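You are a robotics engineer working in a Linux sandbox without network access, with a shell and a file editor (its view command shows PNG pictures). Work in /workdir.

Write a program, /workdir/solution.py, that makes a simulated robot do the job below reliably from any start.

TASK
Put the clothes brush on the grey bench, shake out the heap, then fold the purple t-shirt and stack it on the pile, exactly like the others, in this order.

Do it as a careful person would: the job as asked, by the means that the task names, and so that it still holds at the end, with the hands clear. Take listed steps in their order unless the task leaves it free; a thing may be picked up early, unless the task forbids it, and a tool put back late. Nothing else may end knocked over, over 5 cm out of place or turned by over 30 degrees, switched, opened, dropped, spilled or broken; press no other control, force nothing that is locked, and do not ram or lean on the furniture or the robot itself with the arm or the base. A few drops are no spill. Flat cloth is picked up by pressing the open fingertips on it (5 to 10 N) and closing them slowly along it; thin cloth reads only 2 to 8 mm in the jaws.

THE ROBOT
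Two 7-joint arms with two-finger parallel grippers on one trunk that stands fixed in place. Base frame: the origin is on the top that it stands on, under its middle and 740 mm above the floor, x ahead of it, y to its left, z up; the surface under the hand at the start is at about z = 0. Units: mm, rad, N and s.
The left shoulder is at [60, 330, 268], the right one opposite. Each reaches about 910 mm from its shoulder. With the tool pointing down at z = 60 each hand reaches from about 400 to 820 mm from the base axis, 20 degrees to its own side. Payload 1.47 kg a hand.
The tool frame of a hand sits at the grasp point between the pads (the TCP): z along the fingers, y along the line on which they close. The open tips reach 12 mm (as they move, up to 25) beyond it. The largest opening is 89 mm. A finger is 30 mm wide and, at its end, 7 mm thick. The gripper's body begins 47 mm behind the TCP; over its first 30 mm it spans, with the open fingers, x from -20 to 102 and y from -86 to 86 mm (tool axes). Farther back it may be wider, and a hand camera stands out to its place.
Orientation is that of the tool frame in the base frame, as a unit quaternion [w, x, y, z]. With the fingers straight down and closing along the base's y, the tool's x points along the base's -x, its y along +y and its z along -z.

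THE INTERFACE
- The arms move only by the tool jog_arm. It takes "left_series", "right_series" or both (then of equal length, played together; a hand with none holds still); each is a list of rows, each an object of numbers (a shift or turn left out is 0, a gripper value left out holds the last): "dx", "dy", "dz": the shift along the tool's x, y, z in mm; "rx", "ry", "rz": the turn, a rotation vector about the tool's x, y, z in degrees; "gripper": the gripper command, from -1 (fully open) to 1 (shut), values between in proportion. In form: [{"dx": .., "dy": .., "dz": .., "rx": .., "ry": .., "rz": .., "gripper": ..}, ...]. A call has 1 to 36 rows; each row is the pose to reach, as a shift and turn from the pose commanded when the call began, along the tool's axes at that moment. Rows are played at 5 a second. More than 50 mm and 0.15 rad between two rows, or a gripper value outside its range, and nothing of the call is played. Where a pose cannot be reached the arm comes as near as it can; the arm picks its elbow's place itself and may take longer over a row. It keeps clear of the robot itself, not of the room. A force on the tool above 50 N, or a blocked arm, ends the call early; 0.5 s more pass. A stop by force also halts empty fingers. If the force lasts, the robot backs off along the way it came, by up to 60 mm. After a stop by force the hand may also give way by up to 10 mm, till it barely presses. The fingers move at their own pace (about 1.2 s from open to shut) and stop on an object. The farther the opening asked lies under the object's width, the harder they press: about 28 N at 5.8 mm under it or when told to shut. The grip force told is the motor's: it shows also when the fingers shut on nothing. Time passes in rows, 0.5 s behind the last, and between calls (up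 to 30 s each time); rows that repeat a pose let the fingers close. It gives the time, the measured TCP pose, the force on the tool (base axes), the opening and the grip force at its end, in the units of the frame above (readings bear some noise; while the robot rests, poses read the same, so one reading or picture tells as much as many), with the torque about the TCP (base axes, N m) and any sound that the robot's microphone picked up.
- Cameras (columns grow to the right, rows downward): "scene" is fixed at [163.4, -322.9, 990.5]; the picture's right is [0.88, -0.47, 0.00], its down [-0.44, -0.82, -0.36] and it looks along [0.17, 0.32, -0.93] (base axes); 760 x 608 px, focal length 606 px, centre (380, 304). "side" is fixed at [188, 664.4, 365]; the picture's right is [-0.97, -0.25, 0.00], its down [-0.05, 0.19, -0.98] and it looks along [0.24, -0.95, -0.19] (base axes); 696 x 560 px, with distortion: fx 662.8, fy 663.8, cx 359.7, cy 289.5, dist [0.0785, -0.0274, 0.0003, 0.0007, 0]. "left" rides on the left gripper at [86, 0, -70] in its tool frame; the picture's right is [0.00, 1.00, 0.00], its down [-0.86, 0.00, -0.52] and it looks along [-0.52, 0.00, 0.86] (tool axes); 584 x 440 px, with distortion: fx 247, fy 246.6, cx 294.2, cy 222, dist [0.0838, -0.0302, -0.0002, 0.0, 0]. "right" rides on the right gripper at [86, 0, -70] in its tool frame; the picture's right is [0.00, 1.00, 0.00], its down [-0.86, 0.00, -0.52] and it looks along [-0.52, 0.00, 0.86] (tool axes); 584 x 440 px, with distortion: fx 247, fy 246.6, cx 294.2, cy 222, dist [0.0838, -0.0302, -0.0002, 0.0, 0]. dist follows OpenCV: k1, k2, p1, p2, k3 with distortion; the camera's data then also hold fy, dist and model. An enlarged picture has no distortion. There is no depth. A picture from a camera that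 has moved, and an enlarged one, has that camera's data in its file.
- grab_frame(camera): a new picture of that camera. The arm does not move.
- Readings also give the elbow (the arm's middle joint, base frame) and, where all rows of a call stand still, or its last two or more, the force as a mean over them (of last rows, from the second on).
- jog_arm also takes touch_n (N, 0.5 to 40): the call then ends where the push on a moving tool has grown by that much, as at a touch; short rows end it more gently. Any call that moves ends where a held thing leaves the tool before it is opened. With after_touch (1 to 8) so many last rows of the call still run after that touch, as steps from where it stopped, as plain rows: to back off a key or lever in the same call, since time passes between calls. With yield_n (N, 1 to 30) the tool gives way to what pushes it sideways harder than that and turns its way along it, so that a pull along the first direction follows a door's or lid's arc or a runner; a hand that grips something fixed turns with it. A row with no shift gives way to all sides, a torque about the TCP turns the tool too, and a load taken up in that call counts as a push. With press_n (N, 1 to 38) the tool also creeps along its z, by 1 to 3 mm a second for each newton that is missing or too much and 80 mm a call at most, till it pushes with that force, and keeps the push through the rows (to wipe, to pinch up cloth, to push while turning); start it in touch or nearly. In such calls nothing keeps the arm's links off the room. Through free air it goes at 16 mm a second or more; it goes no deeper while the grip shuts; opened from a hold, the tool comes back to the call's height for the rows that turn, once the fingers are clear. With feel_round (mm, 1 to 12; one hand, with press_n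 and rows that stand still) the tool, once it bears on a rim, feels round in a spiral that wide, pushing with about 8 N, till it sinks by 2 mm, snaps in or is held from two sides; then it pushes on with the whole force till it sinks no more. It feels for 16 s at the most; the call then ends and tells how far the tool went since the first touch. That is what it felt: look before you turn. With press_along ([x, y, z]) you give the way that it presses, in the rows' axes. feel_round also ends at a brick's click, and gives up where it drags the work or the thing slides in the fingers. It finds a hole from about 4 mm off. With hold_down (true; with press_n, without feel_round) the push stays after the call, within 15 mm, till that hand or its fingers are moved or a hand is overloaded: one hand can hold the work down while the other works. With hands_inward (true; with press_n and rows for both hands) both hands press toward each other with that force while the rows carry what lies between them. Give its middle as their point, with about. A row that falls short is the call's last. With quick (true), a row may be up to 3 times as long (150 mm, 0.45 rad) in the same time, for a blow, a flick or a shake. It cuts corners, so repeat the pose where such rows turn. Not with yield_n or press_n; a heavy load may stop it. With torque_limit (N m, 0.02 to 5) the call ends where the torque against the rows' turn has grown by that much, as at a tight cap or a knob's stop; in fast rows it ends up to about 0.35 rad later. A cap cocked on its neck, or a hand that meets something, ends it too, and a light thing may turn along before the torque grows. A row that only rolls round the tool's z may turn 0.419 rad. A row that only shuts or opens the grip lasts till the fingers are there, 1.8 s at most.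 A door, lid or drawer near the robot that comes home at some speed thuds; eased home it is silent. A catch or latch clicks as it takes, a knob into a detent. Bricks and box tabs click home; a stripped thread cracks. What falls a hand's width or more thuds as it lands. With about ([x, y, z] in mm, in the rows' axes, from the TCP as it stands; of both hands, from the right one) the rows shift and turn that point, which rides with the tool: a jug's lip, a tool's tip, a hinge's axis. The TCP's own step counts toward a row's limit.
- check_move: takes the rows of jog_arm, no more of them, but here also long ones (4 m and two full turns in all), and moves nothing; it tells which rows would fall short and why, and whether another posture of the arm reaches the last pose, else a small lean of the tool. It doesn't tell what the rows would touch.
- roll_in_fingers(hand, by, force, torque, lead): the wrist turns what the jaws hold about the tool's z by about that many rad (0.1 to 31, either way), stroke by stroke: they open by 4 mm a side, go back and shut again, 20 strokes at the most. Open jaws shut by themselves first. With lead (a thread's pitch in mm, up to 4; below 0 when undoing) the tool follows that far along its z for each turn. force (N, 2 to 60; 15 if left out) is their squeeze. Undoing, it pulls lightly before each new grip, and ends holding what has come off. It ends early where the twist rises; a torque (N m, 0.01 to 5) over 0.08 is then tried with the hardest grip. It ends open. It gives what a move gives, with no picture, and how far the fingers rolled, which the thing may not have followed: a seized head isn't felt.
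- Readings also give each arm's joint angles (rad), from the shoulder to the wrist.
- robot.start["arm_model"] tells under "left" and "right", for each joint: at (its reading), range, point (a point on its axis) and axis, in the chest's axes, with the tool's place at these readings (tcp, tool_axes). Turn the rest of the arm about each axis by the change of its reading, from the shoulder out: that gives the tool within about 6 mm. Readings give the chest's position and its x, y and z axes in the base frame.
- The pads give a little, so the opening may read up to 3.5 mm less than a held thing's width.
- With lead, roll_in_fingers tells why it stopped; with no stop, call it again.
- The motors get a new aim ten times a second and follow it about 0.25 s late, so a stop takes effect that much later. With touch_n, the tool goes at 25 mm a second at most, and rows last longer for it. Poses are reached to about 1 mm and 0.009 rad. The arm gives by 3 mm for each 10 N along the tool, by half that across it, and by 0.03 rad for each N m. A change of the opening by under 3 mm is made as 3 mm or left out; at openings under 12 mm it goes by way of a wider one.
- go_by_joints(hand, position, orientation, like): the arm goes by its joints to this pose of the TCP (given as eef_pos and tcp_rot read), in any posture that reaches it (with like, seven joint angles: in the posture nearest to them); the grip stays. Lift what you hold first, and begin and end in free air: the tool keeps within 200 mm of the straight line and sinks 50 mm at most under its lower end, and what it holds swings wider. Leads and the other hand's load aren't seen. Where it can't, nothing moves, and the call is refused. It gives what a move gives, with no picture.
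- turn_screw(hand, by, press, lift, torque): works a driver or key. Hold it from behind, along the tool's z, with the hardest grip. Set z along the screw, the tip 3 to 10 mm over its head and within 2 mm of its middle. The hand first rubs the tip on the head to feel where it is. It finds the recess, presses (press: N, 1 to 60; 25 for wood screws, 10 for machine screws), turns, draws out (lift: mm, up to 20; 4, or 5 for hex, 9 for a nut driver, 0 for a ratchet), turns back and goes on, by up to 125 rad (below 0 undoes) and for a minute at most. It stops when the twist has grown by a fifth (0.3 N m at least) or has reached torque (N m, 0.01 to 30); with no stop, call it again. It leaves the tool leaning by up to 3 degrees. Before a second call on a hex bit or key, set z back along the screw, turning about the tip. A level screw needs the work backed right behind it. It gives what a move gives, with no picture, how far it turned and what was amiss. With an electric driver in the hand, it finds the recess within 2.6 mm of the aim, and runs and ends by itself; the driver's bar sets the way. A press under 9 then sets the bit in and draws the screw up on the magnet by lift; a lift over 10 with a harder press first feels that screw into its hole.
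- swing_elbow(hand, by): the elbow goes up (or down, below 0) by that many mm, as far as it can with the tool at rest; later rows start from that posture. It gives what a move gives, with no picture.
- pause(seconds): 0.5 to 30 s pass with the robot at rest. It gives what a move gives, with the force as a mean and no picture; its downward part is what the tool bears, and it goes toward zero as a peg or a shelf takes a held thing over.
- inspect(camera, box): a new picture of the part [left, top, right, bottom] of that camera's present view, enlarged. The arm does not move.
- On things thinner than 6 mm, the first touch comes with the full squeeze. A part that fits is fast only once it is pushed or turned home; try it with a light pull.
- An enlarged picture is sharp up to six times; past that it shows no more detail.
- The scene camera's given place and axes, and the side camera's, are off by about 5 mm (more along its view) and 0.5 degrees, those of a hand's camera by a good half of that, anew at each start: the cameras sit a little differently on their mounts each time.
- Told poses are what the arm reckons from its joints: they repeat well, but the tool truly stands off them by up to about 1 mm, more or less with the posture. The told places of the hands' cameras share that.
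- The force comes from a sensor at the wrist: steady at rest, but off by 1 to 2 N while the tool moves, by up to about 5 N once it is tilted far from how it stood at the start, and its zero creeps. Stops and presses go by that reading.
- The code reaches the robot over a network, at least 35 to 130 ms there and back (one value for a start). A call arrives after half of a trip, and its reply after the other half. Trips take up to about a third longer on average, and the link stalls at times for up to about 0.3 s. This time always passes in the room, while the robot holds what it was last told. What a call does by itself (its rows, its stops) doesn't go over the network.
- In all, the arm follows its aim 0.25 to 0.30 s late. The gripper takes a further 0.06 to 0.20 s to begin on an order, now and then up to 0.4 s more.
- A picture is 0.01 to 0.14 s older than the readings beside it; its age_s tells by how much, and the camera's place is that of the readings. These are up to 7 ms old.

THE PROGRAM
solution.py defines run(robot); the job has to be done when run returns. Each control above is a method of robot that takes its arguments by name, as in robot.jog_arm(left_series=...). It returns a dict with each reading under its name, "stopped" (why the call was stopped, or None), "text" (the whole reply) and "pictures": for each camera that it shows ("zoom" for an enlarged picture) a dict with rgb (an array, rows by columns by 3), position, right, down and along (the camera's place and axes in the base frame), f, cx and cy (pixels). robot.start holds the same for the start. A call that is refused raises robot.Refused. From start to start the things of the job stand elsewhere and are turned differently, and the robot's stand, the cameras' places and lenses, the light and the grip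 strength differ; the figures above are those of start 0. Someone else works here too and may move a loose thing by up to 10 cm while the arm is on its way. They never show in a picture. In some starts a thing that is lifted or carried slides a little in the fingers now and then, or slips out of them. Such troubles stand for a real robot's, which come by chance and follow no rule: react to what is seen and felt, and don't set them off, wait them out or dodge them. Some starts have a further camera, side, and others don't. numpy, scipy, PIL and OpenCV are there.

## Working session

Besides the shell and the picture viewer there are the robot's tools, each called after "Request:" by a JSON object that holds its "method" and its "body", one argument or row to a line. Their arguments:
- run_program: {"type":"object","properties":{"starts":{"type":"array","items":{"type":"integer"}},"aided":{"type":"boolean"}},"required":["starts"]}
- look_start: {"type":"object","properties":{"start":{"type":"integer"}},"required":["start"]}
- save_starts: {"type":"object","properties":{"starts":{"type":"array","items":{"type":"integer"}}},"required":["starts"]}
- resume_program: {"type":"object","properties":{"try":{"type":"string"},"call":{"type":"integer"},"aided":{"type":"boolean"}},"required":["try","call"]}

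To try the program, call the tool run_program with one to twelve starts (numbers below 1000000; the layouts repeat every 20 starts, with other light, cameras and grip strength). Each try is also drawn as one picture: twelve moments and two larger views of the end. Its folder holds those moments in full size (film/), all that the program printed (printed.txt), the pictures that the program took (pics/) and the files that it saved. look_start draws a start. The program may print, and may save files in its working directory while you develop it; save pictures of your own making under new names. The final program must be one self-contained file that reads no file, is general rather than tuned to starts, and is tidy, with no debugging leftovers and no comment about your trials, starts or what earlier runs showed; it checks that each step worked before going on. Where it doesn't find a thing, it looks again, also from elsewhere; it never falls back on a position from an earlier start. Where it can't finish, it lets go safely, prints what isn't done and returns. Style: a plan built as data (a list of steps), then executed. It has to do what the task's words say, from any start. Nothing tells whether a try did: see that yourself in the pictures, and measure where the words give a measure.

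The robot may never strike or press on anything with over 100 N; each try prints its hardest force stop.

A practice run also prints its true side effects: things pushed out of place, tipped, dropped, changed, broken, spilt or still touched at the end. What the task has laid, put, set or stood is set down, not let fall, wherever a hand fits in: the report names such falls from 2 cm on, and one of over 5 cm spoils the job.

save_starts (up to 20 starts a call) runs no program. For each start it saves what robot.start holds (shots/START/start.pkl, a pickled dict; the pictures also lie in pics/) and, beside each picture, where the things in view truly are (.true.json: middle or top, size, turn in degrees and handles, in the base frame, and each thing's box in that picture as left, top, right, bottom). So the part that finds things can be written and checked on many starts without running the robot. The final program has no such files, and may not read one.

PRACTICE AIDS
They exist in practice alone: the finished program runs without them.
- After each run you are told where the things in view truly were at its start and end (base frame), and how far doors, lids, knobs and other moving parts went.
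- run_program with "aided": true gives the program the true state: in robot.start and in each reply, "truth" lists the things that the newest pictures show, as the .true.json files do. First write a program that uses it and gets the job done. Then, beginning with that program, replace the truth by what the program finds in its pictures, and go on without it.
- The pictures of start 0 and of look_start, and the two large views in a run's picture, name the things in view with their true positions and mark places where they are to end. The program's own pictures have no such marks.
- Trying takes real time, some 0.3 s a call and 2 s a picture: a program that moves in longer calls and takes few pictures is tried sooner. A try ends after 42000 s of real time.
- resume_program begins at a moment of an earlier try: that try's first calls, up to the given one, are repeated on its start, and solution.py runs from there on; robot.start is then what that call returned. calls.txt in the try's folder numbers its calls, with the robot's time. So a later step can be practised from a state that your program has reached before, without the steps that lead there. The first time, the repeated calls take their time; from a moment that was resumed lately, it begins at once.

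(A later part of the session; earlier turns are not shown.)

Request:
{"method": "run_program", "body": {
  "starts": [20,21,22,23,24,25,26,27,28,30,33,38]
}}

```text
start 20: the program ran to its end; ended at 561 s after 290 calls; force stops 0; side effects: none; picture: runs/013_start20/film.png
truly, at the start (base frame, mm): clothes brush middle [345.0, -423.0, 59.0], turned -9.0 degrees; grey bench top [345.0, -253.0, 0.0], turned -90.0 degrees; purple t-shirt middle [337.0, -20.0, 44.0], its own corners (two of the hem, then the upper outer ends) [[243.0, -28.0, 3.0], [347.0, -2.0, 2.0], [256.0, -145.0, 12.0], [268.0, 39.0, 1.0]], the middle of its top edge [446.0, -52.0, 4.0], 12% lying open; folded pink t-shirt middle [362.0, -523.0, 34.0], turned -92.0 degrees; folded grey t-shirt middle [379.0, -522.0, 14.0], turned -95.0 degrees; shirt board middle [369.0, -519.0, 3.0], turned -93.0 degrees; laundry tray middle [479.0, 282.0, 25.0], turned -161.0 degrees
truly, at the end (base frame, mm): clothes brush middle [550.0, -766.0, 15.0], turned 0.0 degrees; grey bench top [345.0, -253.0, 0.0], turned -90.0 degrees; purple t-shirt middle [393.0, 82.0, 13.0], its own corners (two of the hem, then the upper outer ends) [[434.0, 232.0, 22.0], [330.0, 227.0, 10.0], [432.0, 153.0, 5.0], [447.0, 121.0, 13.0]], the middle of its top edge [400.0, 257.0, 2.0], 28% lying open; folded pink t-shirt middle [362.0, -523.0, 34.0], turned -92.0 degrees; folded grey t-shirt middle [379.0, -522.0, 14.0], turned -95.0 degrees; shirt board middle [369.0, -519.0, 3.0], turned -93.0 degrees; orange cloth middle [356.0, -827.0, 20.0], its own corners [[300.0, -777.0, 1.0], [265.0, -842.0, 8.0], [453.0, -859.0, 1.0], [404.0, -735.0, 1.0]], 23% lying open; laundry tray middle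 [17.0, -587.0, 25.0], turned 90.0 degrees
done: look over the bench
done: put the brush on the bench
done: make room
done: shake out the heap
could not spread the shirt: no corners of the shirt can be made out that would bring its hem to the right
done: shake out the heap
done: spread the shirt
done: fold the first side
done: fold the second side
limit

start 21: the program ran to its end; ended at 442 s after 252 calls; force stops 0; side effects: wash basket was pushed out of place; picture: runs/013_start21/film.png
truly, at the start (base frame, mm): clothes brush middle [396.0, -383.0, 59.0], turned -11.0 degrees; grey bench top [345.0, -253.0, 0.0], turned -90.0 degrees; purple t-shirt middle [353.0, -65.0, 44.0], its own corners (two of the hem, then the upper outer ends) [[447.0, -58.0, 3.0], [343.0, -84.0, 2.0], [434.0, 59.0, 12.0], [422.0, -125.0, 1.0]], the middle of its top edge [244.0, -34.0, 4.0], 12% lying open; folded pink t-shirt middle [409.0, -484.0, 34.0], turned -94.0 degrees; folded grey t-shirt middle [426.0, -486.0, 14.0], turned -97.0 degrees; laundry tray middle [401.0, 203.0, 25.0], turned 177.0 degrees; shirt board middle [416.0, -480.0, 3.0], turned -95.0 degrees
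truly, at the end (base frame, mm): clothes brush middle [583.0, -739.0, 15.0], turned 0.0 degrees; grey bench top [345.0, -253.0, 0.0], turned -90.0 degrees; purple t-shirt middle [377.0, -482.0, 64.0], its own corners (two of the hem, then the upper outer ends) [[311.0, -400.0, 46.0], [504.0, -576.0, 46.0], [402.0, -449.0, 45.0], [405.0, -384.0, 45.0]], the middle of its top edge [565.0, -501.0, 60.0], 24% lying open; folded pink t-shirt middle [410.0, -484.0, 34.0], turned -94.0 degrees; folded grey t-shirt middle [426.0, -486.0, 14.0], turned -97.0 degrees; shirt board middle [416.0, -480.0, 3.0], turned -95.0 degrees
done: look over the bench
done: put the brush on the bench
done: make room
done: shake out the heap
done: spread the shirt
done: fold the first side
done: fold the second side
done: fold the hem over
could not stack the shirt on the pile: the shirt does not lie square on the pile
not done: stack the shirt on the pile, put the tray back, clear the hands

start 22: the program ran to its end; ended at 520 s after 285 calls; force stops 0; side effects: none; picture: runs/013_start22/film.png
truly, at the start (base frame, mm): clothes brush middle [362.0, -379.0, 59.0], turned 10.0 degrees; grey bench top [345.0, -203.0, 0.0], turned -90.0 degrees; purple t-shirt middle [353.0, -15.0, 44.0], its own corners (two of the hem, then the upper outer ends) [[447.0, -8.0, 3.0], [343.0, -34.0, 2.0], [434.0, 109.0, 12.0], [422.0, -75.0, 1.0]], the middle of its top edge [244.0, 16.0, 4.0], 12% lying open; laundry tray middle [402.0, 306.0, 25.0], turned -153.0 degrees; folded pink t-shirt middle [412.0, -468.0, 34.0], turned -73.0 degrees; folded grey t-shirt middle [423.0, -459.0, 14.0], turned -76.0 degrees
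truly, at the end (base frame, mm): clothes brush middle [576.0, -678.0, 15.0], turned 0.0 degrees; grey bench top [345.0, -203.0, 0.0], turned -90.0 degrees; purple t-shirt middle [409.0, -474.0, 60.0], its own corners (two of the hem, then the upper outer ends) [[537.0, -346.0, 57.0], [569.0, -479.0, 46.0], [454.0, -436.0, 59.0], [391.0, -432.0, 68.0]], the middle of its top edge [565.0, -405.0, 49.0], 27% lying open; folded pink t-shirt middle [412.0, -468.0, 34.0], turned -73.0 degrees; folded grey t-shirt middle [423.0, -459.0, 14.0], turned -76.0 degrees; shirt board middle [417.0, -462.0, 3.0], turned -74.0 degrees; orange cloth middle [357.0, -777.0, 20.0], its own corners [[300.0, -727.0, 1.0], [266.0, -792.0, 8.0], [453.0, -808.0, 1.0], [405.0, -685.0, 1.0]], 23% lying open
done: look over the bench
done: put the brush on the bench
done: make room
done: shake out the heap
done: spread the shirt
done: fold the first side
done: fold the second side
done: fold the hem over
done: stack the shirt on the pile
done: put the tray back
done: clear the hands

start 23: the program ran to its end; ended at 618 s after 345 calls; force stops 0; side effects: none; picture: runs/013_start23/film.png
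truly, at the start (base frame, mm): clothes brush middle [324.0, -326.0, 59.0], turned -3.0 degrees; grey bench top [295.0, -153.0, 0.0], turned -90.0 degrees; purple t-shirt middle [302.0, 59.0, 54.0], its own corners (two of the hem, then the upper outer ends) [[384.0, 20.0, 2.0], [360.0, 38.0, 2.0], [390.0, 107.0, 26.0], [379.0, 100.0, 1.0]], the middle of its top edge [273.0, 68.0, 87.0], 10% lying open; laundry tray middle [343.0, 330.0, 25.0], turned 168.0 degrees; folded pink t-shirt middle [353.0, -423.0, 34.0], turned -85.0 degrees; folded grey t-shirt middle [368.0, -413.0, 14.0], turned -88.0 degrees
truly, at the end (base frame, mm): clothes brush middle [493.0, -653.0, 15.0], turned 0.0 degrees; grey bench top [295.0, -153.0, 0.0], turned -90.0 degrees; purple t-shirt middle [557.0, 180.0, 11.0], its own corners (two of the hem, then the upper outer ends) [[633.0, -195.0, 22.0], [413.0, -152.0, 2.0], [383.0, 281.0, 20.0], [494.0, 305.0, 1.0]], the middle of its top edge [622.0, 451.0, 23.0], 44% lying open; folded grey t-shirt middle [368.0, -413.0, 14.0], turned -88.0 degrees; folded pink t-shirt middle [353.0, -423.0, 34.0], turned -85.0 degrees; shirt board middle [360.0, -419.0, 3.0], turned -87.0 degrees
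done: look over the bench
done: put the brush on the bench
could not make room: what was held slipped out of the fingers
done: make room
done: shake out the heap
done: spread the shirt
done: fold the first side
done: fold the second side
could not fold the hem over: the arm was stopped: stopped in row 19 (left hand): the arm was blocked (arm near the other arm); the commanded pose is now the measured one
could not shake out the heap: the arm was stopped: stopped in row 1 (left hand): the arm was blocked (arm near the other arm); the commanded pose is now the measured one
limit

start 24: the program ran to its end; ended at 540 s after 291 calls; force stops 0; side effects: none; picture: runs/013_start24/film.png
truly, at the start (base frame, mm): clothes brush middle [336.0, 6.0, 59.0], turned 4.0 degrees; grey bench top [295.0, 147.0, 0.0], turned -90.0 degrees; purple t-shirt middle [287.0, 356.0, 54.0], its own corners (two of the hem, then the upper outer ends) [[205.0, 394.0, 2.0], [230.0, 377.0, 2.0], [199.0, 307.0, 26.0], [211.0, 314.0, 1.0]], the middle of its top edge [317.0, 346.0, 87.0], 10% lying open; folded pink t-shirt middle [376.0, -88.0, 34.0], turned -79.0 degrees; folded grey t-shirt middle [389.0, -74.0, 14.0], turned -81.0 degrees; shirt board middle [382.0, -83.0, 3.0], turned -80.0 degrees; laundry tray middle [181.0, 650.0, 25.0], turned -156.0 degrees
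truly, at the end (base frame, mm): clothes brush middle [566.0, -299.0, 15.0], turned 0.0 degrees; grey bench top [295.0, 147.0, 0.0], turned -90.0 degrees; purple t-shirt middle [300.0, 513.0, 25.0], its own corners (two of the hem, then the upper outer ends) [[417.0, 676.0, 18.0], [334.0, 539.0, 39.0], [246.0, 375.0, 9.0], [223.0, 402.0, 12.0]], the middle of its top edge [315.0, 379.0, 13.0], 21% lying open; laundry tray middle [31.0, 589.0, 25.0], turned -90.0 degrees
done: look over the bench
done: put the brush on the bench
could not make room: what was held slipped out of the fingers
done: make room
done: shake out the heap
could not spread the shirt: no corners of the shirt can be made out that would bring its hem to the right
done: shake out the heap
could not spread the shirt: no corners of the shirt can be made out that would bring its hem to the right
could not shake out the heap: a hand does not get to its place
could not shake out the heap: a hand does not get to its place
limit

start 25: the program ran to its end; ended at 567 s after 324 calls; force stops 0; side effects: none; picture: runs/013_start25/film.png
truly, at the start (base frame, mm): clothes brush middle [334.0, -23.0, 59.0], turned 14.0 degrees; grey bench top [295.0, 147.0, 0.0], turned -90.0 degrees; purple t-shirt middle [303.0, 358.0, 54.0], its own corners (two of the hem, then the upper outer ends) [[384.0, 320.0, 2.0], [360.0, 338.0, 2.0], [391.0, 407.0, 26.0], [379.0, 400.0, 1.0]], the middle of its top edge [273.0, 368.0, 88.0], 10% lying open; light switch rocker middle [685.0, 730.0, 453.0], turned to -7.0 degrees (shut -7.0, open 7.0); folded pink t-shirt middle [390.0, -108.0, 34.0], turned -69.0 degrees; folded grey t-shirt middle [400.0, -104.0, 14.0], turned -71.0 degrees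; shirt board middle [395.0, -102.0, 3.0], turned -70.0 degrees
truly, at the end (base frame, mm): clothes brush middle [520.0, -325.0, 15.0], turned 0.0 degrees; grey bench top [295.0, 147.0, 0.0], turned -90.0 degrees; purple t-shirt middle [379.0, 636.0, 27.0], its own corners (two of the hem, then the upper outer ends) [[376.0, 500.0, 2.0], [250.0, 487.0, 2.0], [386.0, 676.0, 23.0], [320.0, 678.0, 23.0]], the middle of its top edge [381.0, 621.0, 40.0], 22% lying open; orange cloth middle [306.0, -427.0, 20.0], its own corners [[250.0, -377.0, 1.0], [215.0, -442.0, 8.0], [403.0, -459.0, 1.0], [354.0, -335.0, 1.0]], 23% lying open; laundry tray middle [32.0, 590.0, 25.0], turned -90.0 degrees; folded pink t-shirt middle [390.0, -108.0, 34.0], turned -69.0 degrees; folded grey t-shirt middle [400.0, -104.0, 14.0], turned -71.0 degrees; shirt board middle [395.0, -102.0, 3.0], turned -70.0 degrees
truly, parts that move: light switch rocker turns from -7 (shut) to 7 (open) degrees: -7 at the start, -7 to -7 on the way, -7 at the end; teal posting box left front ear turns from 90 (shut) to 0 (open) degrees: -0 at the start, -0 to -0 on the way, -0 at the end; teal posting box left side turns from 90 (shut) to 0 (open) degrees: 0 at the start, 0 to 0 on the way, 0 at the end; teal posting box left back ear turns from 90 (shut) to 0 (open) degrees: 0 at the start, 0 to 0 on the way, 0 at the end; teal posting box left lid wing turns from 90 (shut) to 0 (open) degrees: 0 at the start, 0 to 0 on the way, 0 at the end
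done: look over the bench
done: put the brush on the bench
done: make room
could not shake out the heap: a hand does not get to its place
could not shake out the heap: a hand does not get to its place
could not shake out the heap: a hand does not get to its place
could not shake out the heap: a hand does not get to its place
limit

start 26: the program ran to its end; ended at 543 s after 304 calls; force stops 0; side effects: none; picture: runs/013_start26/film.png
truly, at the start (base frame, mm): clothes brush middle [322.0, -316.0, 59.0], turned 8.0 degrees; grey bench top [295.0, -153.0, 0.0], turned -90.0 degrees; purple t-shirt middle [303.0, 34.0, 44.0], its own corners (two of the hem, then the upper outer ends) [[397.0, 42.0, 3.0], [293.0, 16.0, 2.0], [384.0, 159.0, 12.0], [372.0, -25.0, 1.0]], the middle of its top edge [194.0, 66.0, 4.0], 12% lying open; folded pink t-shirt middle [368.0, -406.0, 34.0], turned -75.0 degrees; folded grey t-shirt middle [380.0, -396.0, 14.0], turned -78.0 degrees; shirt board middle [373.0, -401.0, 3.0], turned -76.0 degrees; laundry tray middle [443.0, 338.0, 25.0], turned 171.0 degrees
truly, at the end (base frame, mm): clothes brush middle [540.0, -610.0, 15.0], turned 0.0 degrees; grey bench top [295.0, -153.0, 0.0], turned -90.0 degrees; purple t-shirt middle [364.0, -429.0, 65.0], its own corners (two of the hem, then the upper outer ends) [[310.0, -606.0, 7.0], [545.0, -436.0, 56.0], [386.0, -432.0, 45.0], [292.0, -295.0, 53.0]], the middle of its top edge [528.0, -347.0, 46.0], 27% lying open; folded pink t-shirt middle [368.0, -406.0, 34.0], turned -75.0 degrees; folded grey t-shirt middle [380.0, -396.0, 14.0], turned -78.0 degrees; shirt board middle [373.0, -401.0, 3.0], turned -76.0 degrees
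done: look over the bench
done: put the brush on the bench
done: make room
done: shake out the heap
done: spread the shirt
done: fold the first side
done: fold the second side
done: fold the hem over
could not stack the shirt on the pile: the shirt does not lie square on the pile
not done: stack the shirt on the pile, put the tray back, clear the hands

start 27: the program ran to its end; ended at 612 s after 333 calls; force stops 0; side effects: tee is still touched; picture: runs/013_start27/film.png
truly, at the start (base frame, mm): clothes brush middle [337.0, -364.0, 59.0], turned -15.0 degrees; grey bench top [245.0, -203.0, 0.0], turned -90.0 degrees; purple t-shirt middle [252.0, 9.0, 54.0], its own corners (two of the hem, then the upper outer ends) [[334.0, -30.0, 2.0], [310.0, -12.0, 2.0], [340.0, 57.0, 26.0], [329.0, 50.0, 1.0]], the middle of its top edge [223.0, 18.0, 87.0], 10% lying open; laundry tray middle [372.0, 302.0, 25.0], turned 164.0 degrees; folded pink t-shirt middle [345.0, -465.0, 34.0], turned -98.0 degrees; folded grey t-shirt middle [360.0, -466.0, 14.0], turned -100.0 degrees; shirt board middle [352.0, -462.0, 3.0], turned -99.0 degrees
truly, at the end (base frame, mm): clothes brush middle [501.0, -733.0, 15.0], turned 0.0 degrees; grey bench top [245.0, -203.0, 0.0], turned -90.0 degrees; purple t-shirt middle [393.0, 203.0, 7.0], its own corners (two of the hem, then the upper outer ends) [[296.0, -152.0, 7.0], [498.0, -132.0, 1.0], [510.0, 340.0, 1.0], [411.0, 382.0, 6.0]], the middle of its top edge [357.0, 501.0, 2.0], 64% lying open; folded grey t-shirt middle [360.0, -466.0, 14.0], turned -100.0 degrees; shirt board middle [352.0, -462.0, 3.0], turned -99.0 degrees; folded pink t-shirt middle [345.0, -465.0, 34.0], turned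 -98.0 degrees
done: look over the bench
done: put the brush on the bench
done: make room
done: shake out the heap
done: spread the shirt
could not fold the first side: the shirt does not lie spread
done: spread the shirt
could not fold the first side: the shirt does not lie spread
done: spread the shirt
limit

start 28: the program ran to its end; ended at 483 s after 273 calls; force stops 0; side effects: none; picture: runs/013_start28/film.png
truly, at the start (base frame, mm): clothes brush middle [381.0, -162.0, 59.0], turned 3.0 degrees; grey bench top [345.0, -3.0, 0.0], turned -90.0 degrees; purple t-shirt middle [337.0, 230.0, 44.0], its own corners (two of the hem, then the upper outer ends) [[243.0, 222.0, 3.0], [347.0, 248.0, 2.0], [256.0, 105.0, 12.0], [268.0, 289.0, 1.0]], the middle of its top edge [446.0, 198.0, 4.0], 12% lying open; laundry tray middle [259.0, 565.0, 25.0], turned 176.0 degrees; folded pink t-shirt middle [420.0, -256.0, 34.0], turned -80.0 degrees; folded grey t-shirt middle [433.0, -241.0, 14.0], turned -83.0 degrees
truly, at the end (base frame, mm): clothes brush middle [581.0, -476.0, 15.0], turned 0.0 degrees; grey bench top [345.0, -3.0, 0.0], turned -90.0 degrees; purple t-shirt middle [333.0, -295.0, 54.0], its own corners (two of the hem, then the upper outer ends) [[505.0, -96.0, 61.0], [218.0, -216.0, 57.0], [372.0, -290.0, 75.0], [180.0, -268.0, 1.0]], the middle of its top edge [437.0, -390.0, 23.0], 26% lying open; folded pink t-shirt middle [419.0, -215.0, 34.0], turned -80.0 degrees; folded grey t-shirt middle [433.0, -199.0, 14.0], turned -83.0 degrees; shirt board middle [425.0, -210.0, 3.0], turned -81.0 degrees; laundry tray middle [33.0, 596.0, 25.0], turned -90.0 degrees
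done: look over the bench
done: put the brush on the bench
done: make room
done: shake out the heap
done: spread the shirt
done: fold the first side
done: fold the second side
done: fold the hem over
could not stack the shirt on the pile: the shirt does not lie square on the pile
not done: stack the shirt on the pile, put the tray back, clear the hands

start 30: the program ran to its end; ended at 552 s after 315 calls; force stops 0; side effects: none; picture: runs/013_start30/film.png
truly, at the start (base frame, mm): clothes brush middle [379.0, -331.0, 59.0], turned -20.0 degrees; grey bench top [295.0, -203.0, 0.0], turned -90.0 degrees; purple t-shirt middle [303.0, -16.0, 44.0], its own corners (two of the hem, then the upper outer ends) [[397.0, -8.0, 3.0], [293.0, -34.0, 2.0], [384.0, 109.0, 12.0], [372.0, -75.0, 1.0]], the middle of its top edge [194.0, 16.0, 4.0], 12% lying open; laundry tray middle [318.0, 335.0, 25.0], turned 175.0 degrees; folded pink t-shirt middle [378.0, -433.0, 34.0], turned -103.0 degrees; folded grey t-shirt middle [393.0, -429.0, 14.0], turned -105.0 degrees; shirt board middle [385.0, -431.0, 3.0], turned -104.0 degrees
truly, at the end (base frame, mm): clothes brush middle [524.0, -710.0, 15.0], turned 0.0 degrees; grey bench top [295.0, -203.0, 0.0], turned -90.0 degrees; purple t-shirt middle [353.0, -454.0, 63.0], its own corners (two of the hem, then the upper outer ends) [[291.0, -432.0, 49.0], [508.0, -507.0, 46.0], [394.0, -471.0, 45.0], [329.0, -331.0, 62.0]], the middle of its top edge [544.0, -440.0, 49.0], 23% lying open; folded pink t-shirt middle [378.0, -433.0, 34.0], turned -103.0 degrees; folded grey t-shirt middle [393.0, -429.0, 14.0], turned -105.0 degrees; shirt board middle [385.0, -431.0, 3.0], turned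 -104.0 degrees; orange cloth middle [307.0, -777.0, 20.0], its own corners [[250.0, -727.0, 1.0], [216.0, -792.0, 8.0], [403.0, -808.0, 1.0], [355.0, -685.0, 1.0]], 23% lying open
done: look over the bench
done: put the brush on the bench
done: make room
done: shake out the heap
done: spread the shirt
done: fold the first side
done: fold the second side
done: fold the hem over
limit

start 33: the program ran to its end; ended at 608 s after 318 calls; force stops 0; side effects: none; picture: runs/013_start33/film.png
truly, at the start (base frame, mm): clothes brush middle [331.0, -261.0, 59.0], turned 12.0 degrees; grey bench top [345.0, -103.0, 0.0], turned -90.0 degrees; purple t-shirt middle [353.0, 85.0, 44.0], its own corners (two of the hem, then the upper outer ends) [[447.0, 92.0, 3.0], [343.0, 66.0, 2.0], [434.0, 209.0, 12.0], [422.0, 25.0, 1.0]], the middle of its top edge [244.0, 116.0, 4.0], 12% lying open; folded pink t-shirt middle [384.0, -348.0, 34.0], turned -71.0 degrees; folded grey t-shirt middle [395.0, -342.0, 14.0], turned -73.0 degrees; shirt board middle [389.0, -342.0, 3.0], turned -72.0 degrees; laundry tray middle [367.0, 392.0, 25.0], turned -169.0 degrees
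truly, at the end (base frame, mm): clothes brush middle [572.0, -537.0, 15.0], turned 0.0 degrees; grey bench top [345.0, -103.0, 0.0], turned -90.0 degrees; purple t-shirt middle [570.0, 266.0, 13.0], its own corners (two of the hem, then the upper outer ends) [[521.0, 410.0, 2.0], [633.0, 504.0, 9.0], [334.0, 398.0, 3.0], [660.0, -52.0, 9.0]], the middle of its top edge [440.0, 51.0, 2.0], 46% lying open; folded grey t-shirt middle [395.0, -342.0, 14.0], turned -73.0 degrees; shirt board middle [389.0, -342.0, 3.0], turned -72.0 degrees; folded pink t-shirt middle [384.0, -348.0, 34.0], turned -71.0 degrees
done: look over the bench
done: put the brush on the bench
could not make room: what was held slipped out of the fingers
done: make room
done: shake out the heap
done: spread the shirt
done: fold the first side
done: fold the second side
could not fold the hem over: the arm was stopped: stopped in row 15 (left hand): the arm was blocked (arm near the other arm); the commanded pose is now the measured one
limit

start 38: the program ran to its end; ended at 496 s after 278 calls; force stops 0; side effects: none; picture: runs/013_start38/film.png
truly, at the start (base frame, mm): clothes brush middle [363.0, -344.0, 59.0], turned -10.0 degrees; grey bench top [295.0, -203.0, 0.0], turned -90.0 degrees; purple t-shirt middle [302.0, 9.0, 54.0], its own corners (two of the hem, then the upper outer ends) [[385.0, -30.0, 2.0], [360.0, -12.0, 2.0], [390.0, 57.0, 26.0], [379.0, 50.0, 1.0]], the middle of its top edge [273.0, 18.0, 87.0], 10% lying open; folded pink t-shirt middle [380.0, -445.0, 34.0], turned -92.0 degrees; laundry tray middle [437.0, 322.0, 25.0], turned -172.0 degrees; folded grey t-shirt middle [397.0, -445.0, 14.0], turned -95.0 degrees; shirt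 board middle [387.0, -441.0, 3.0], turned -94.0 degrees
truly, at the end (base frame, mm): grey bench top [295.0, -203.0, 0.0], turned -90.0 degrees; purple t-shirt middle [373.0, -439.0, 62.0], its own corners (two of the hem, then the upper outer ends) [[531.0, -395.0, 46.0], [532.0, -496.0, 46.0], [414.0, -368.0, 72.0], [403.0, -406.0, 75.0]], the middle of its top edge [532.0, -445.0, 46.0], 23% lying open; folded pink t-shirt middle [380.0, -445.0, 34.0], turned -92.0 degrees; folded grey t-shirt middle [397.0, -445.0, 14.0], turned -95.0 degrees; shirt board middle [387.0, -441.0, 3.0], turned -94.0 degrees; orange cloth middle [307.0, -777.0, 20.0], its own corners [[250.0, -727.0, 1.0], [216.0, -792.0, 8.0], [403.0, -808.0, 1.0], [355.0, -685.0, 1.0]], 23% lying open; laundry tray middle [429.0, 323.0, 25.0], turned -172.0 degrees
truly, parts that move: light switch rocker turns from -7 (shut) to 7 (open) degrees: -7 at the start, -7 to -7 on the way, -7 at the end; door lever turns from 0 (shut) to 40 (open) degrees: -0 at the start, -0 to -0 on the way, -0 at the end
done: look over the bench
done: put the brush on the bench
done: make room
done: shake out the heap
done: spread the shirt
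done: fold the first side
done: fold the second side
done: fold the hem over
done: stack the shirt on the pile
done: put the tray back
done: clear the hands
```

```bash
cd /workdir
ls runs/013_start38 runs/013_start38/film; sed -n '/===== fold the hem/,$p' runs/013_start38/log.txt | cut -c1-250 | head -80
```

```text
runs/013_start38:
calls.txt
d01.png
d02.png
d03.png
d04.png
d05.png
d06.png
d07.png
d08.png
d09.png
d10.png
d11.png
d12.png
d13.png
d14.png
d15.png
d16.png
d17.png
d18.png
d19.png
d20.png
film
film.png
log.txt
pics
printed.txt
s01.jpg
s02.jpg
s03.jpg
s04.jpg
s05.jpg
s06.jpg
s07.jpg
s08.jpg
s09.jpg
s10.jpg
s11.jpg
s12.jpg
s13.jpg
s14.jpg
s15.jpg
s16.jpg
s17.jpg
s18.jpg
s19.jpg
solution.py

runs/013_start38/film:
00_0s.png
01_42s.png
02_69s.png
03_99s.png
04_141s.png
05_194s.png
06_234s.png
07_295s.png
08_364s.png
09_406s.png
10_444s.png
11_496s.png
 346.1 ===== fold the hem over real 94 min
 348.3   jog 5 {quick: True}  | l [270, 591, 310, 51, 0] gap 88.8 g0.1 F[0.1, -0.2, 0.1] e[-33, 289, 548]
 348.3 > find (pile, right, [388.6, -446.4], (340.0, 276.0), ((44.0, function))) 
 350.7   jog 5 {quick: True}  | r [389, -340, 340, -14, 16] gap 88.8 g0.1 F[0.5, 0.5, 0.1] e[-97, -405, 509]
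 351.9 UNWIND right (-0.0, -0.8, 0.0, 2.4, 0.0, 1.2, 0.2)
 352.9   jog 2 {quick: True}  | r [381, -443, 341, -19, 22] gap 88.8 g0.0 F[0.2, 0.4, 0.3] e[-119, -309, 505]
 352.9 < find (Box([380.5, -445.2], (339.9, 272.6), -2.5), 44.0)
 352.9 > scoop (Box([356.3, 177.1], (675.3, 269.1), 91.6), -1, 38.0, 7.0, 9.0) 
 352.9 > end_spots (Box([356.3, 177.1], (675.3, 269.1), 91.6), -1, 38.0) 
 352.9 < end_spots {left: [462.8, -119.8], right: [264.5, -124.6]}
 354.4   jog 3 {quick: True}  | l [389, 329, 248, 33, 2] gap 57.6 g0.1 F[-0.3, 0.1, 0.1] e[-31, 297, 549] | r [377, -342, 267, -9, 14] gap 58.0 g0.0 F[0.2, 0.3, 0.1] e[-115, -333, 509]
 356.2   jog 6 {quick: True}  | l [465, -148, 136, 2, 0] gap 57.6 g0.1 F[0.9, 0.3, 0.7] e[255, 190, 444] | r [269, -153, 136, 12, 0] gap 58.0 g0.0 F[0.2, 0.2, 0.2] e[-80, -374, 527]
 358.5 UNWIND left (0.9, 0.7, 0.0, 1.2, -0.1, 1.3, 1.0)
 359.8   jog 3 {}  | l [466, -148, 10, 2, 0] gap 57.6 g0.2 F[-0.2, -0.1, 0.4] e[222, 135, 425] | r [269, -153, 9, 12, 0] gap 58.0 g0.0 F[-0.4, 0.2, 0.2] e[43, -322, 565]
 361.4   jog 5 {press_n: 4.0}  | l [465, -149, 2, 1, 0] gap 58.0 g1.2 F[-1.1, 0.2, 4.4] e[222, 134, 423] | r [269, -152, 3, 12, 0] gap 58.4 g0.7 F[-1.0, -0.2, 4.3] e[52, -318, 565]
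 364.1   jog 10 {}  | l [462, -128, 6, 2, 0] gap 7.2 g8.5 F[-0.6, -0.6, 3.8] e[217, 137, 431] | r [267, -132, 8, 12, 0] gap 6.4 g11.5 F[-0.6, 0.8, 6.4] e[53, -319, 565]
 364.1 SHOT 12 scoop
 365.8   jog 4 {}  | l [463, -134, 93, 2, 0] gap 6.0 g6.7 F[-0.5, -0.3, -0.3] e[208, 149, 453] | r [266, -141, 93, 12, 0] gap 5.2 g20.0 F[0.6, 0.4, 0.0] e[-47, -365, 544]
 365.8 SHOT 13 lifted
 368.1   jog 7 {}  | l [463, -333, 145, 1, 18] gap 6.0 g6.6 F[-0.7, 0.2, -0.1] e[204, 101, 393] | r [266, -336, 145, 11, 0] gap 5.2 g19.5 F[0.7, 0.2, 0.1] e[-156, -341, 473]
 370.1   jog 3 {}  | l [461, -190, 144, 1, 10] gap 4.8 g19.8 F[-0.8, -0.1, -0.3] e[186, 179, 492] | r [264, -194, 146, 11, 0] gap 5.2 g19.9 F[0.7, 0.0, 0.1] e[-113, -370, 507]
 371.9   jog 6 {}  | l [456, 3, 146, 1, 0] gap 4.8 g19.6 F[-0.5, 0.0, 0.3] e[145, 260, 544] | r [259, -1, 145, 11, 0] gap 5.2 g19.9 F[0.4, -0.1, 0.1] e[16, -310, 562]
 371.9 > see_collar (91.2) 
 371.9 < see_collar [349.7, 263.7]
 371.9 SHOT 14 see_collar
 377.7   jog 16 {}  | l [449, 204, 130, 2, 0] gap 30.0 g0.0 F[0.0, -0.1, 0.1] e[84, 325, 565] | r [252, 201, 129, 11, 0] gap 30.0 g0.1 F[0.1, 0.4, 0.4] e[190, -203, 504]
 379.4 UNWIND right (1.2, 0.4, 0.0, 1.8, -0.0, 1.0, 1.0)
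 381.3   jog 6 {quick: True}  | r [384, -276, 258, -24, 0] gap 88.8 g0.0 F[0.2, 0.3, 0.3] e[-14, -430, 539]
 383.2 UNWIND right (-0.3, -0.6, 0.3, 2.4, 0.2, 1.3, 0.4)
 384.7   jog 4 {quick: True}  | r [298, -560, 310, -44, 0] gap 88.8 g0.0 F[0.6, 0.3, 0.3] e[-26, -284, 549]
 386.5   jog 6 {quick: True}  | l [351, 153, 370, -32, 22] gap 88.8 g0.0 F[-0.2, -0.2, -0.2] e[-80, 431, 511]
 386.5 > check_shape (Shirt, Box([352.2, 91.4], (355.3, 270.2), 92.1), (362.0, 280.0), (30, 24), 15) 
 386.5 SHOT 15 see_packet
 386.5 ===== stack the shirt on the pile real 101 min
 386.5 > scoop (Box([352.2, 91.4], (355.3, 270.2), 92.1), 1, 54.0, 14.0, 24.0) 
 386.5 > end_spots (Box([352.2, 91.4], (355.3, 270.2), 92.1), 1, 54.0) 
 386.5 < end_spots {left: [440.8, 209.2], right: [250.1, 198.2]}
 388.7   jog 2 {quick: True}  | l [374, 176, 310, -23, 16] gap 73.6 g0.0 F[-0.1, 0.0, 0.3] e[-66, 415, 524] | r [387, -371, 266, -33, 3] gap 74.0 g0.2 F[0.3, 0.2, 0.1] e[-26, -283, 549]
 390.6   jog 3 {quick: True}  | l [390, 194, 264, -16, 11] gap 73.6 g0.0 F[-0.3, -0.2, 0.1] e[-46, 399, 538] | r [345, -163, 231, -23, 4] gap 74.0 g0.1 F[0.2, 0.3, 0.2] e[-49, -283, 541]
 392.9 UNWIND right (0.5, -0.4, 0.0, 2.4, -0.0, 1.3, 1.0)
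 394.6   jog 5 {quick: True}  | l [439, 245, 135, 2, 0] gap 73.6 g0.2 F[-0.2, 0.0, -0.1] e[58, 349, 565] | r [249, 234, 136, 2, 0] gap 74.0 g0.0 F[0.6, 0.3, 0.9] e[160, -132, 467]
 396.6   jog 3 {}  | l [440, 245, 9, 2, 0] gap 73.6 g0.1 F[-0.2, 0.0, 0.1] e[147, 302, 551] | r [249, 233, 8, 2, 0] gap 74.0 g0.6 F[0.0, 0.1, 0.7] e[174, -108, 430]
 398.2   jog 5 {press_n: 4.0}  | l [441, 244, 3, 2, 0] gap 74.0 g0.4 F[-0.4, -0.1, 1.7] e[154, 299, 549] | r [249, 233, 3, 2, 0] gap 74.0 g0.5 F[-0.7, -0.1, 2.9] e[175, -107, 429]
 401.8   jog 13 {}  | l [441, 218, 12, 2, 0] gap 6.4 g16.1 F[-1.2, -1.4, 4.2] e[157, 301, 548] | r [251, 208, 12, 2, 0] gap 7.5 g17.3 F[0.6, -0.6, 3.5] e[165, -79, 390]
 401.8 SHOT 16 scoop
 404.3   jog 4 {}  | l [441, 201, 68, 2, 0] gap 5.2 g14.3 F[-0.2, -0.2, 0.0] e[110, 320, 561] | r [251, 202, 52, 2, 0] gap 6.8 g15.0 F[0.3, -0.1, 0.5] e[162, -91, 413]
 404.3    TEXT ([-1.8, 19.1, -26.9], [-1.3, 29.9, -42.7]) {stopped: None, clock: 404.3, right hand out of reach, approached as far as the arm can: row 3 (row 3: the arm would meet the other arm; short by 20.0 mm and 0.0 rad), left joints allow a turn
 406.2   jog 1 {}  | l [442, 184, 93, 2, 0] gap 5.2 g14.6 F[-0.5, -0.2, -0.1] e[92, 309, 563] | r [251, 184, 76, 2, 0] gap 6.8 g15.0 F[0.2, 0.2, 0.2] e[161, -108, 438]
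 406.2 SHOT 17 lifted
 410.5   jog 13 {}  | l [403, 30, 339, 41, 39] gap 4.8 g13.6 F[-0.2, 0.0, -0.5] e[63, 284, 562] | r [249, -85, 341, 39, -11] gap 6.8 g14.8 F[0.6, 0.6, -0.5] e[-15, -412, 544]
 414.2   jog 15 {}  | l [285, 25, 368, 91, 0] gap 4.8 g12.6 F[-0.1, -0.4, -0.4] e[159, 314, 548] | r [280, -166, 368, 91, 0] gap 6.4 g14.7 F[-0.8, -0.3, 0.0] e[84, -343, 564]
 415.9   jog 5 {}  | l [267, -138, 369, 84, 8] gap 4.8 g13.1 F[-0.5, -0.2, -0.4] e[237, 231, 486] | r [262, -330, 368, 91, -1] gap 6.4 g13.9 F[-0.5, -0.1, -0.5] e[42, -410, 554]
 418.3   jog 5 {}  | l [250, -273, 368, 77, 35] gap 4.8 g13.5 F[-0.1, -0.2, -0.7] e[232, 199, 473] | r [245, -464, 369, 91, 0] gap 6.4 g14.4 F[-0.6, -0.4, -0.4] e[18, -444, 540]
 421.6 UNWIND right (-0.7, -0.3, 0.3, 1.9, -0.2, 2.1, -2.1)
 423.6   jog 7 {}  | l [213, -342, 358, 73, 46] gap 4.4 g12.9 F[-0.2, -0.5, -0.6] e[226, 178, 463] | r [207, -534, 358, 91, 0] gap 6.4 g14.4 F[-0.5, -0.3, -0.5] e[39, -297, 563]
 423.6 SHOT 18 hang
 429.8   jog 24 {}  | l [537, -356, 168, 73, 34] gap 30.4 g0.1 F[-0.1, 0.4, 0.0] e[252, 127, 372] | r [532, -548, 171, 91, 0] gap 30.0 g0.0 F[0.1, 0.1, 0.3] e[152, -391, 545]
 432.9   jog 8 {quick: True}  | l [378, 205, 252, 60, 0] gap 88.8 g0.0 F[-0.2, -0.1, 0.5] e[-39, 295, 547]
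 434.6 UNWIND left (-0.0, -0.5, 0.3, 2.4, 0.2, 1.3, 1.3)
 436.5   jog 3 {quick: True}  | l [380, 412, 282, 55, 0] gap 88.8 g0.2 F[0.1, -0.1, -0.2] e[-36, 311, 549]
 437.7   jog 3 {quick: True}  | l [269, 590, 311, 51, 0] gap 88.8 g0.0 F[-1.1, 0.2, -0.1] e[-51, 309, 543]
 439.9 UNWIND left (-0.9, -0.5, 0.0, 2.2, 0.0, 1.4, -0.0)
 442.1   jog 8 {quick: True}  | r [380, -443, 369, -20, 22] gap 88.4 g0.1 F[0.5, 0.3, 0.4] e[-44, -168, 495]
 443.5 UNWIND right (-0.3, -0.8, -0.0, 2.4, -0.0, 1.2, 0.0)
 443.5 > check_shape (Shirt, Box([390.3, -446.2], (329.2, 264.6), -1.6), (362.0, 280.0), (30, 24), 15) 
 443.5 LENIENT the folded shirt measures 329 by 265 mm
 443.5 > check_shape (Shirt, Box([390.3, -446.2], (329.2, 264.6), -1.6), (362.0, 280.0), (90, 90), 90) 
 443.5 SHOT 19 see_packet
 443.5 ===== put the tray back real 122 min
 444.8   jog 2 {quick: True}  | l [270, 590, 311, 51, 0] gap 88.8 g0.0 F[-0.2, 0.1, -0.2] e[4, 259, 552]
 444.8 > find (tray, right, [30.0, -590.0], (310.0, 230.0), ((94.0, method), (50.0, function))) 
 446.6   jog 6 {quick: True}  | r [99, -657, 346, -81, 17] gap 88.4 g0.1 F[0.0, -0.3, 0.3] e[-75, -198, 498]
 448.0 UNWIND right (-1.4, -0.8, -0.0, 2.4, -0.0, 1.2, -0.0)
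 449.8   jog 2 {quick: True}  | r [22, -668, 340, -96, 22] gap 88.4 g0.1 F[0.1, -0.2, 0.6] e[50, -150, 505]
 449.8 < find (Box([32.5, -602.5], (305.0, 230.0), -90.0), 50.0)
 449.8 > carry_tray (Box([32.5, -602.5], (310.0, 230.0), -90.0), Box([432.2, 322.3], (310.0, 230.0), 8.0)) 
 451.3   jog 2 {quick: True}  | l [270, 590, 310, 51, 0] gap 88.8 g0.0 F[-0.1, 0.2, -0.2] e[2, 257, 551]
 451.3 > grasp (right, [-78.5, -602.5], -90.0, 16.0, 45, (0.8, 8)) 
 453.5   jog 8 {}  | r [-79, -601, 61, -90, 0] gap 44.9 g0.1 F[0.1, 0.2, 0.5] e[37, -283, 561]
 455.9   jog 9 {touch_n: 6}  | r [-80, -602, 17, -90, 0] gap 44.9 g0.0 F[0.2, 0.2, 0.3] e[33, -335, 564]
```

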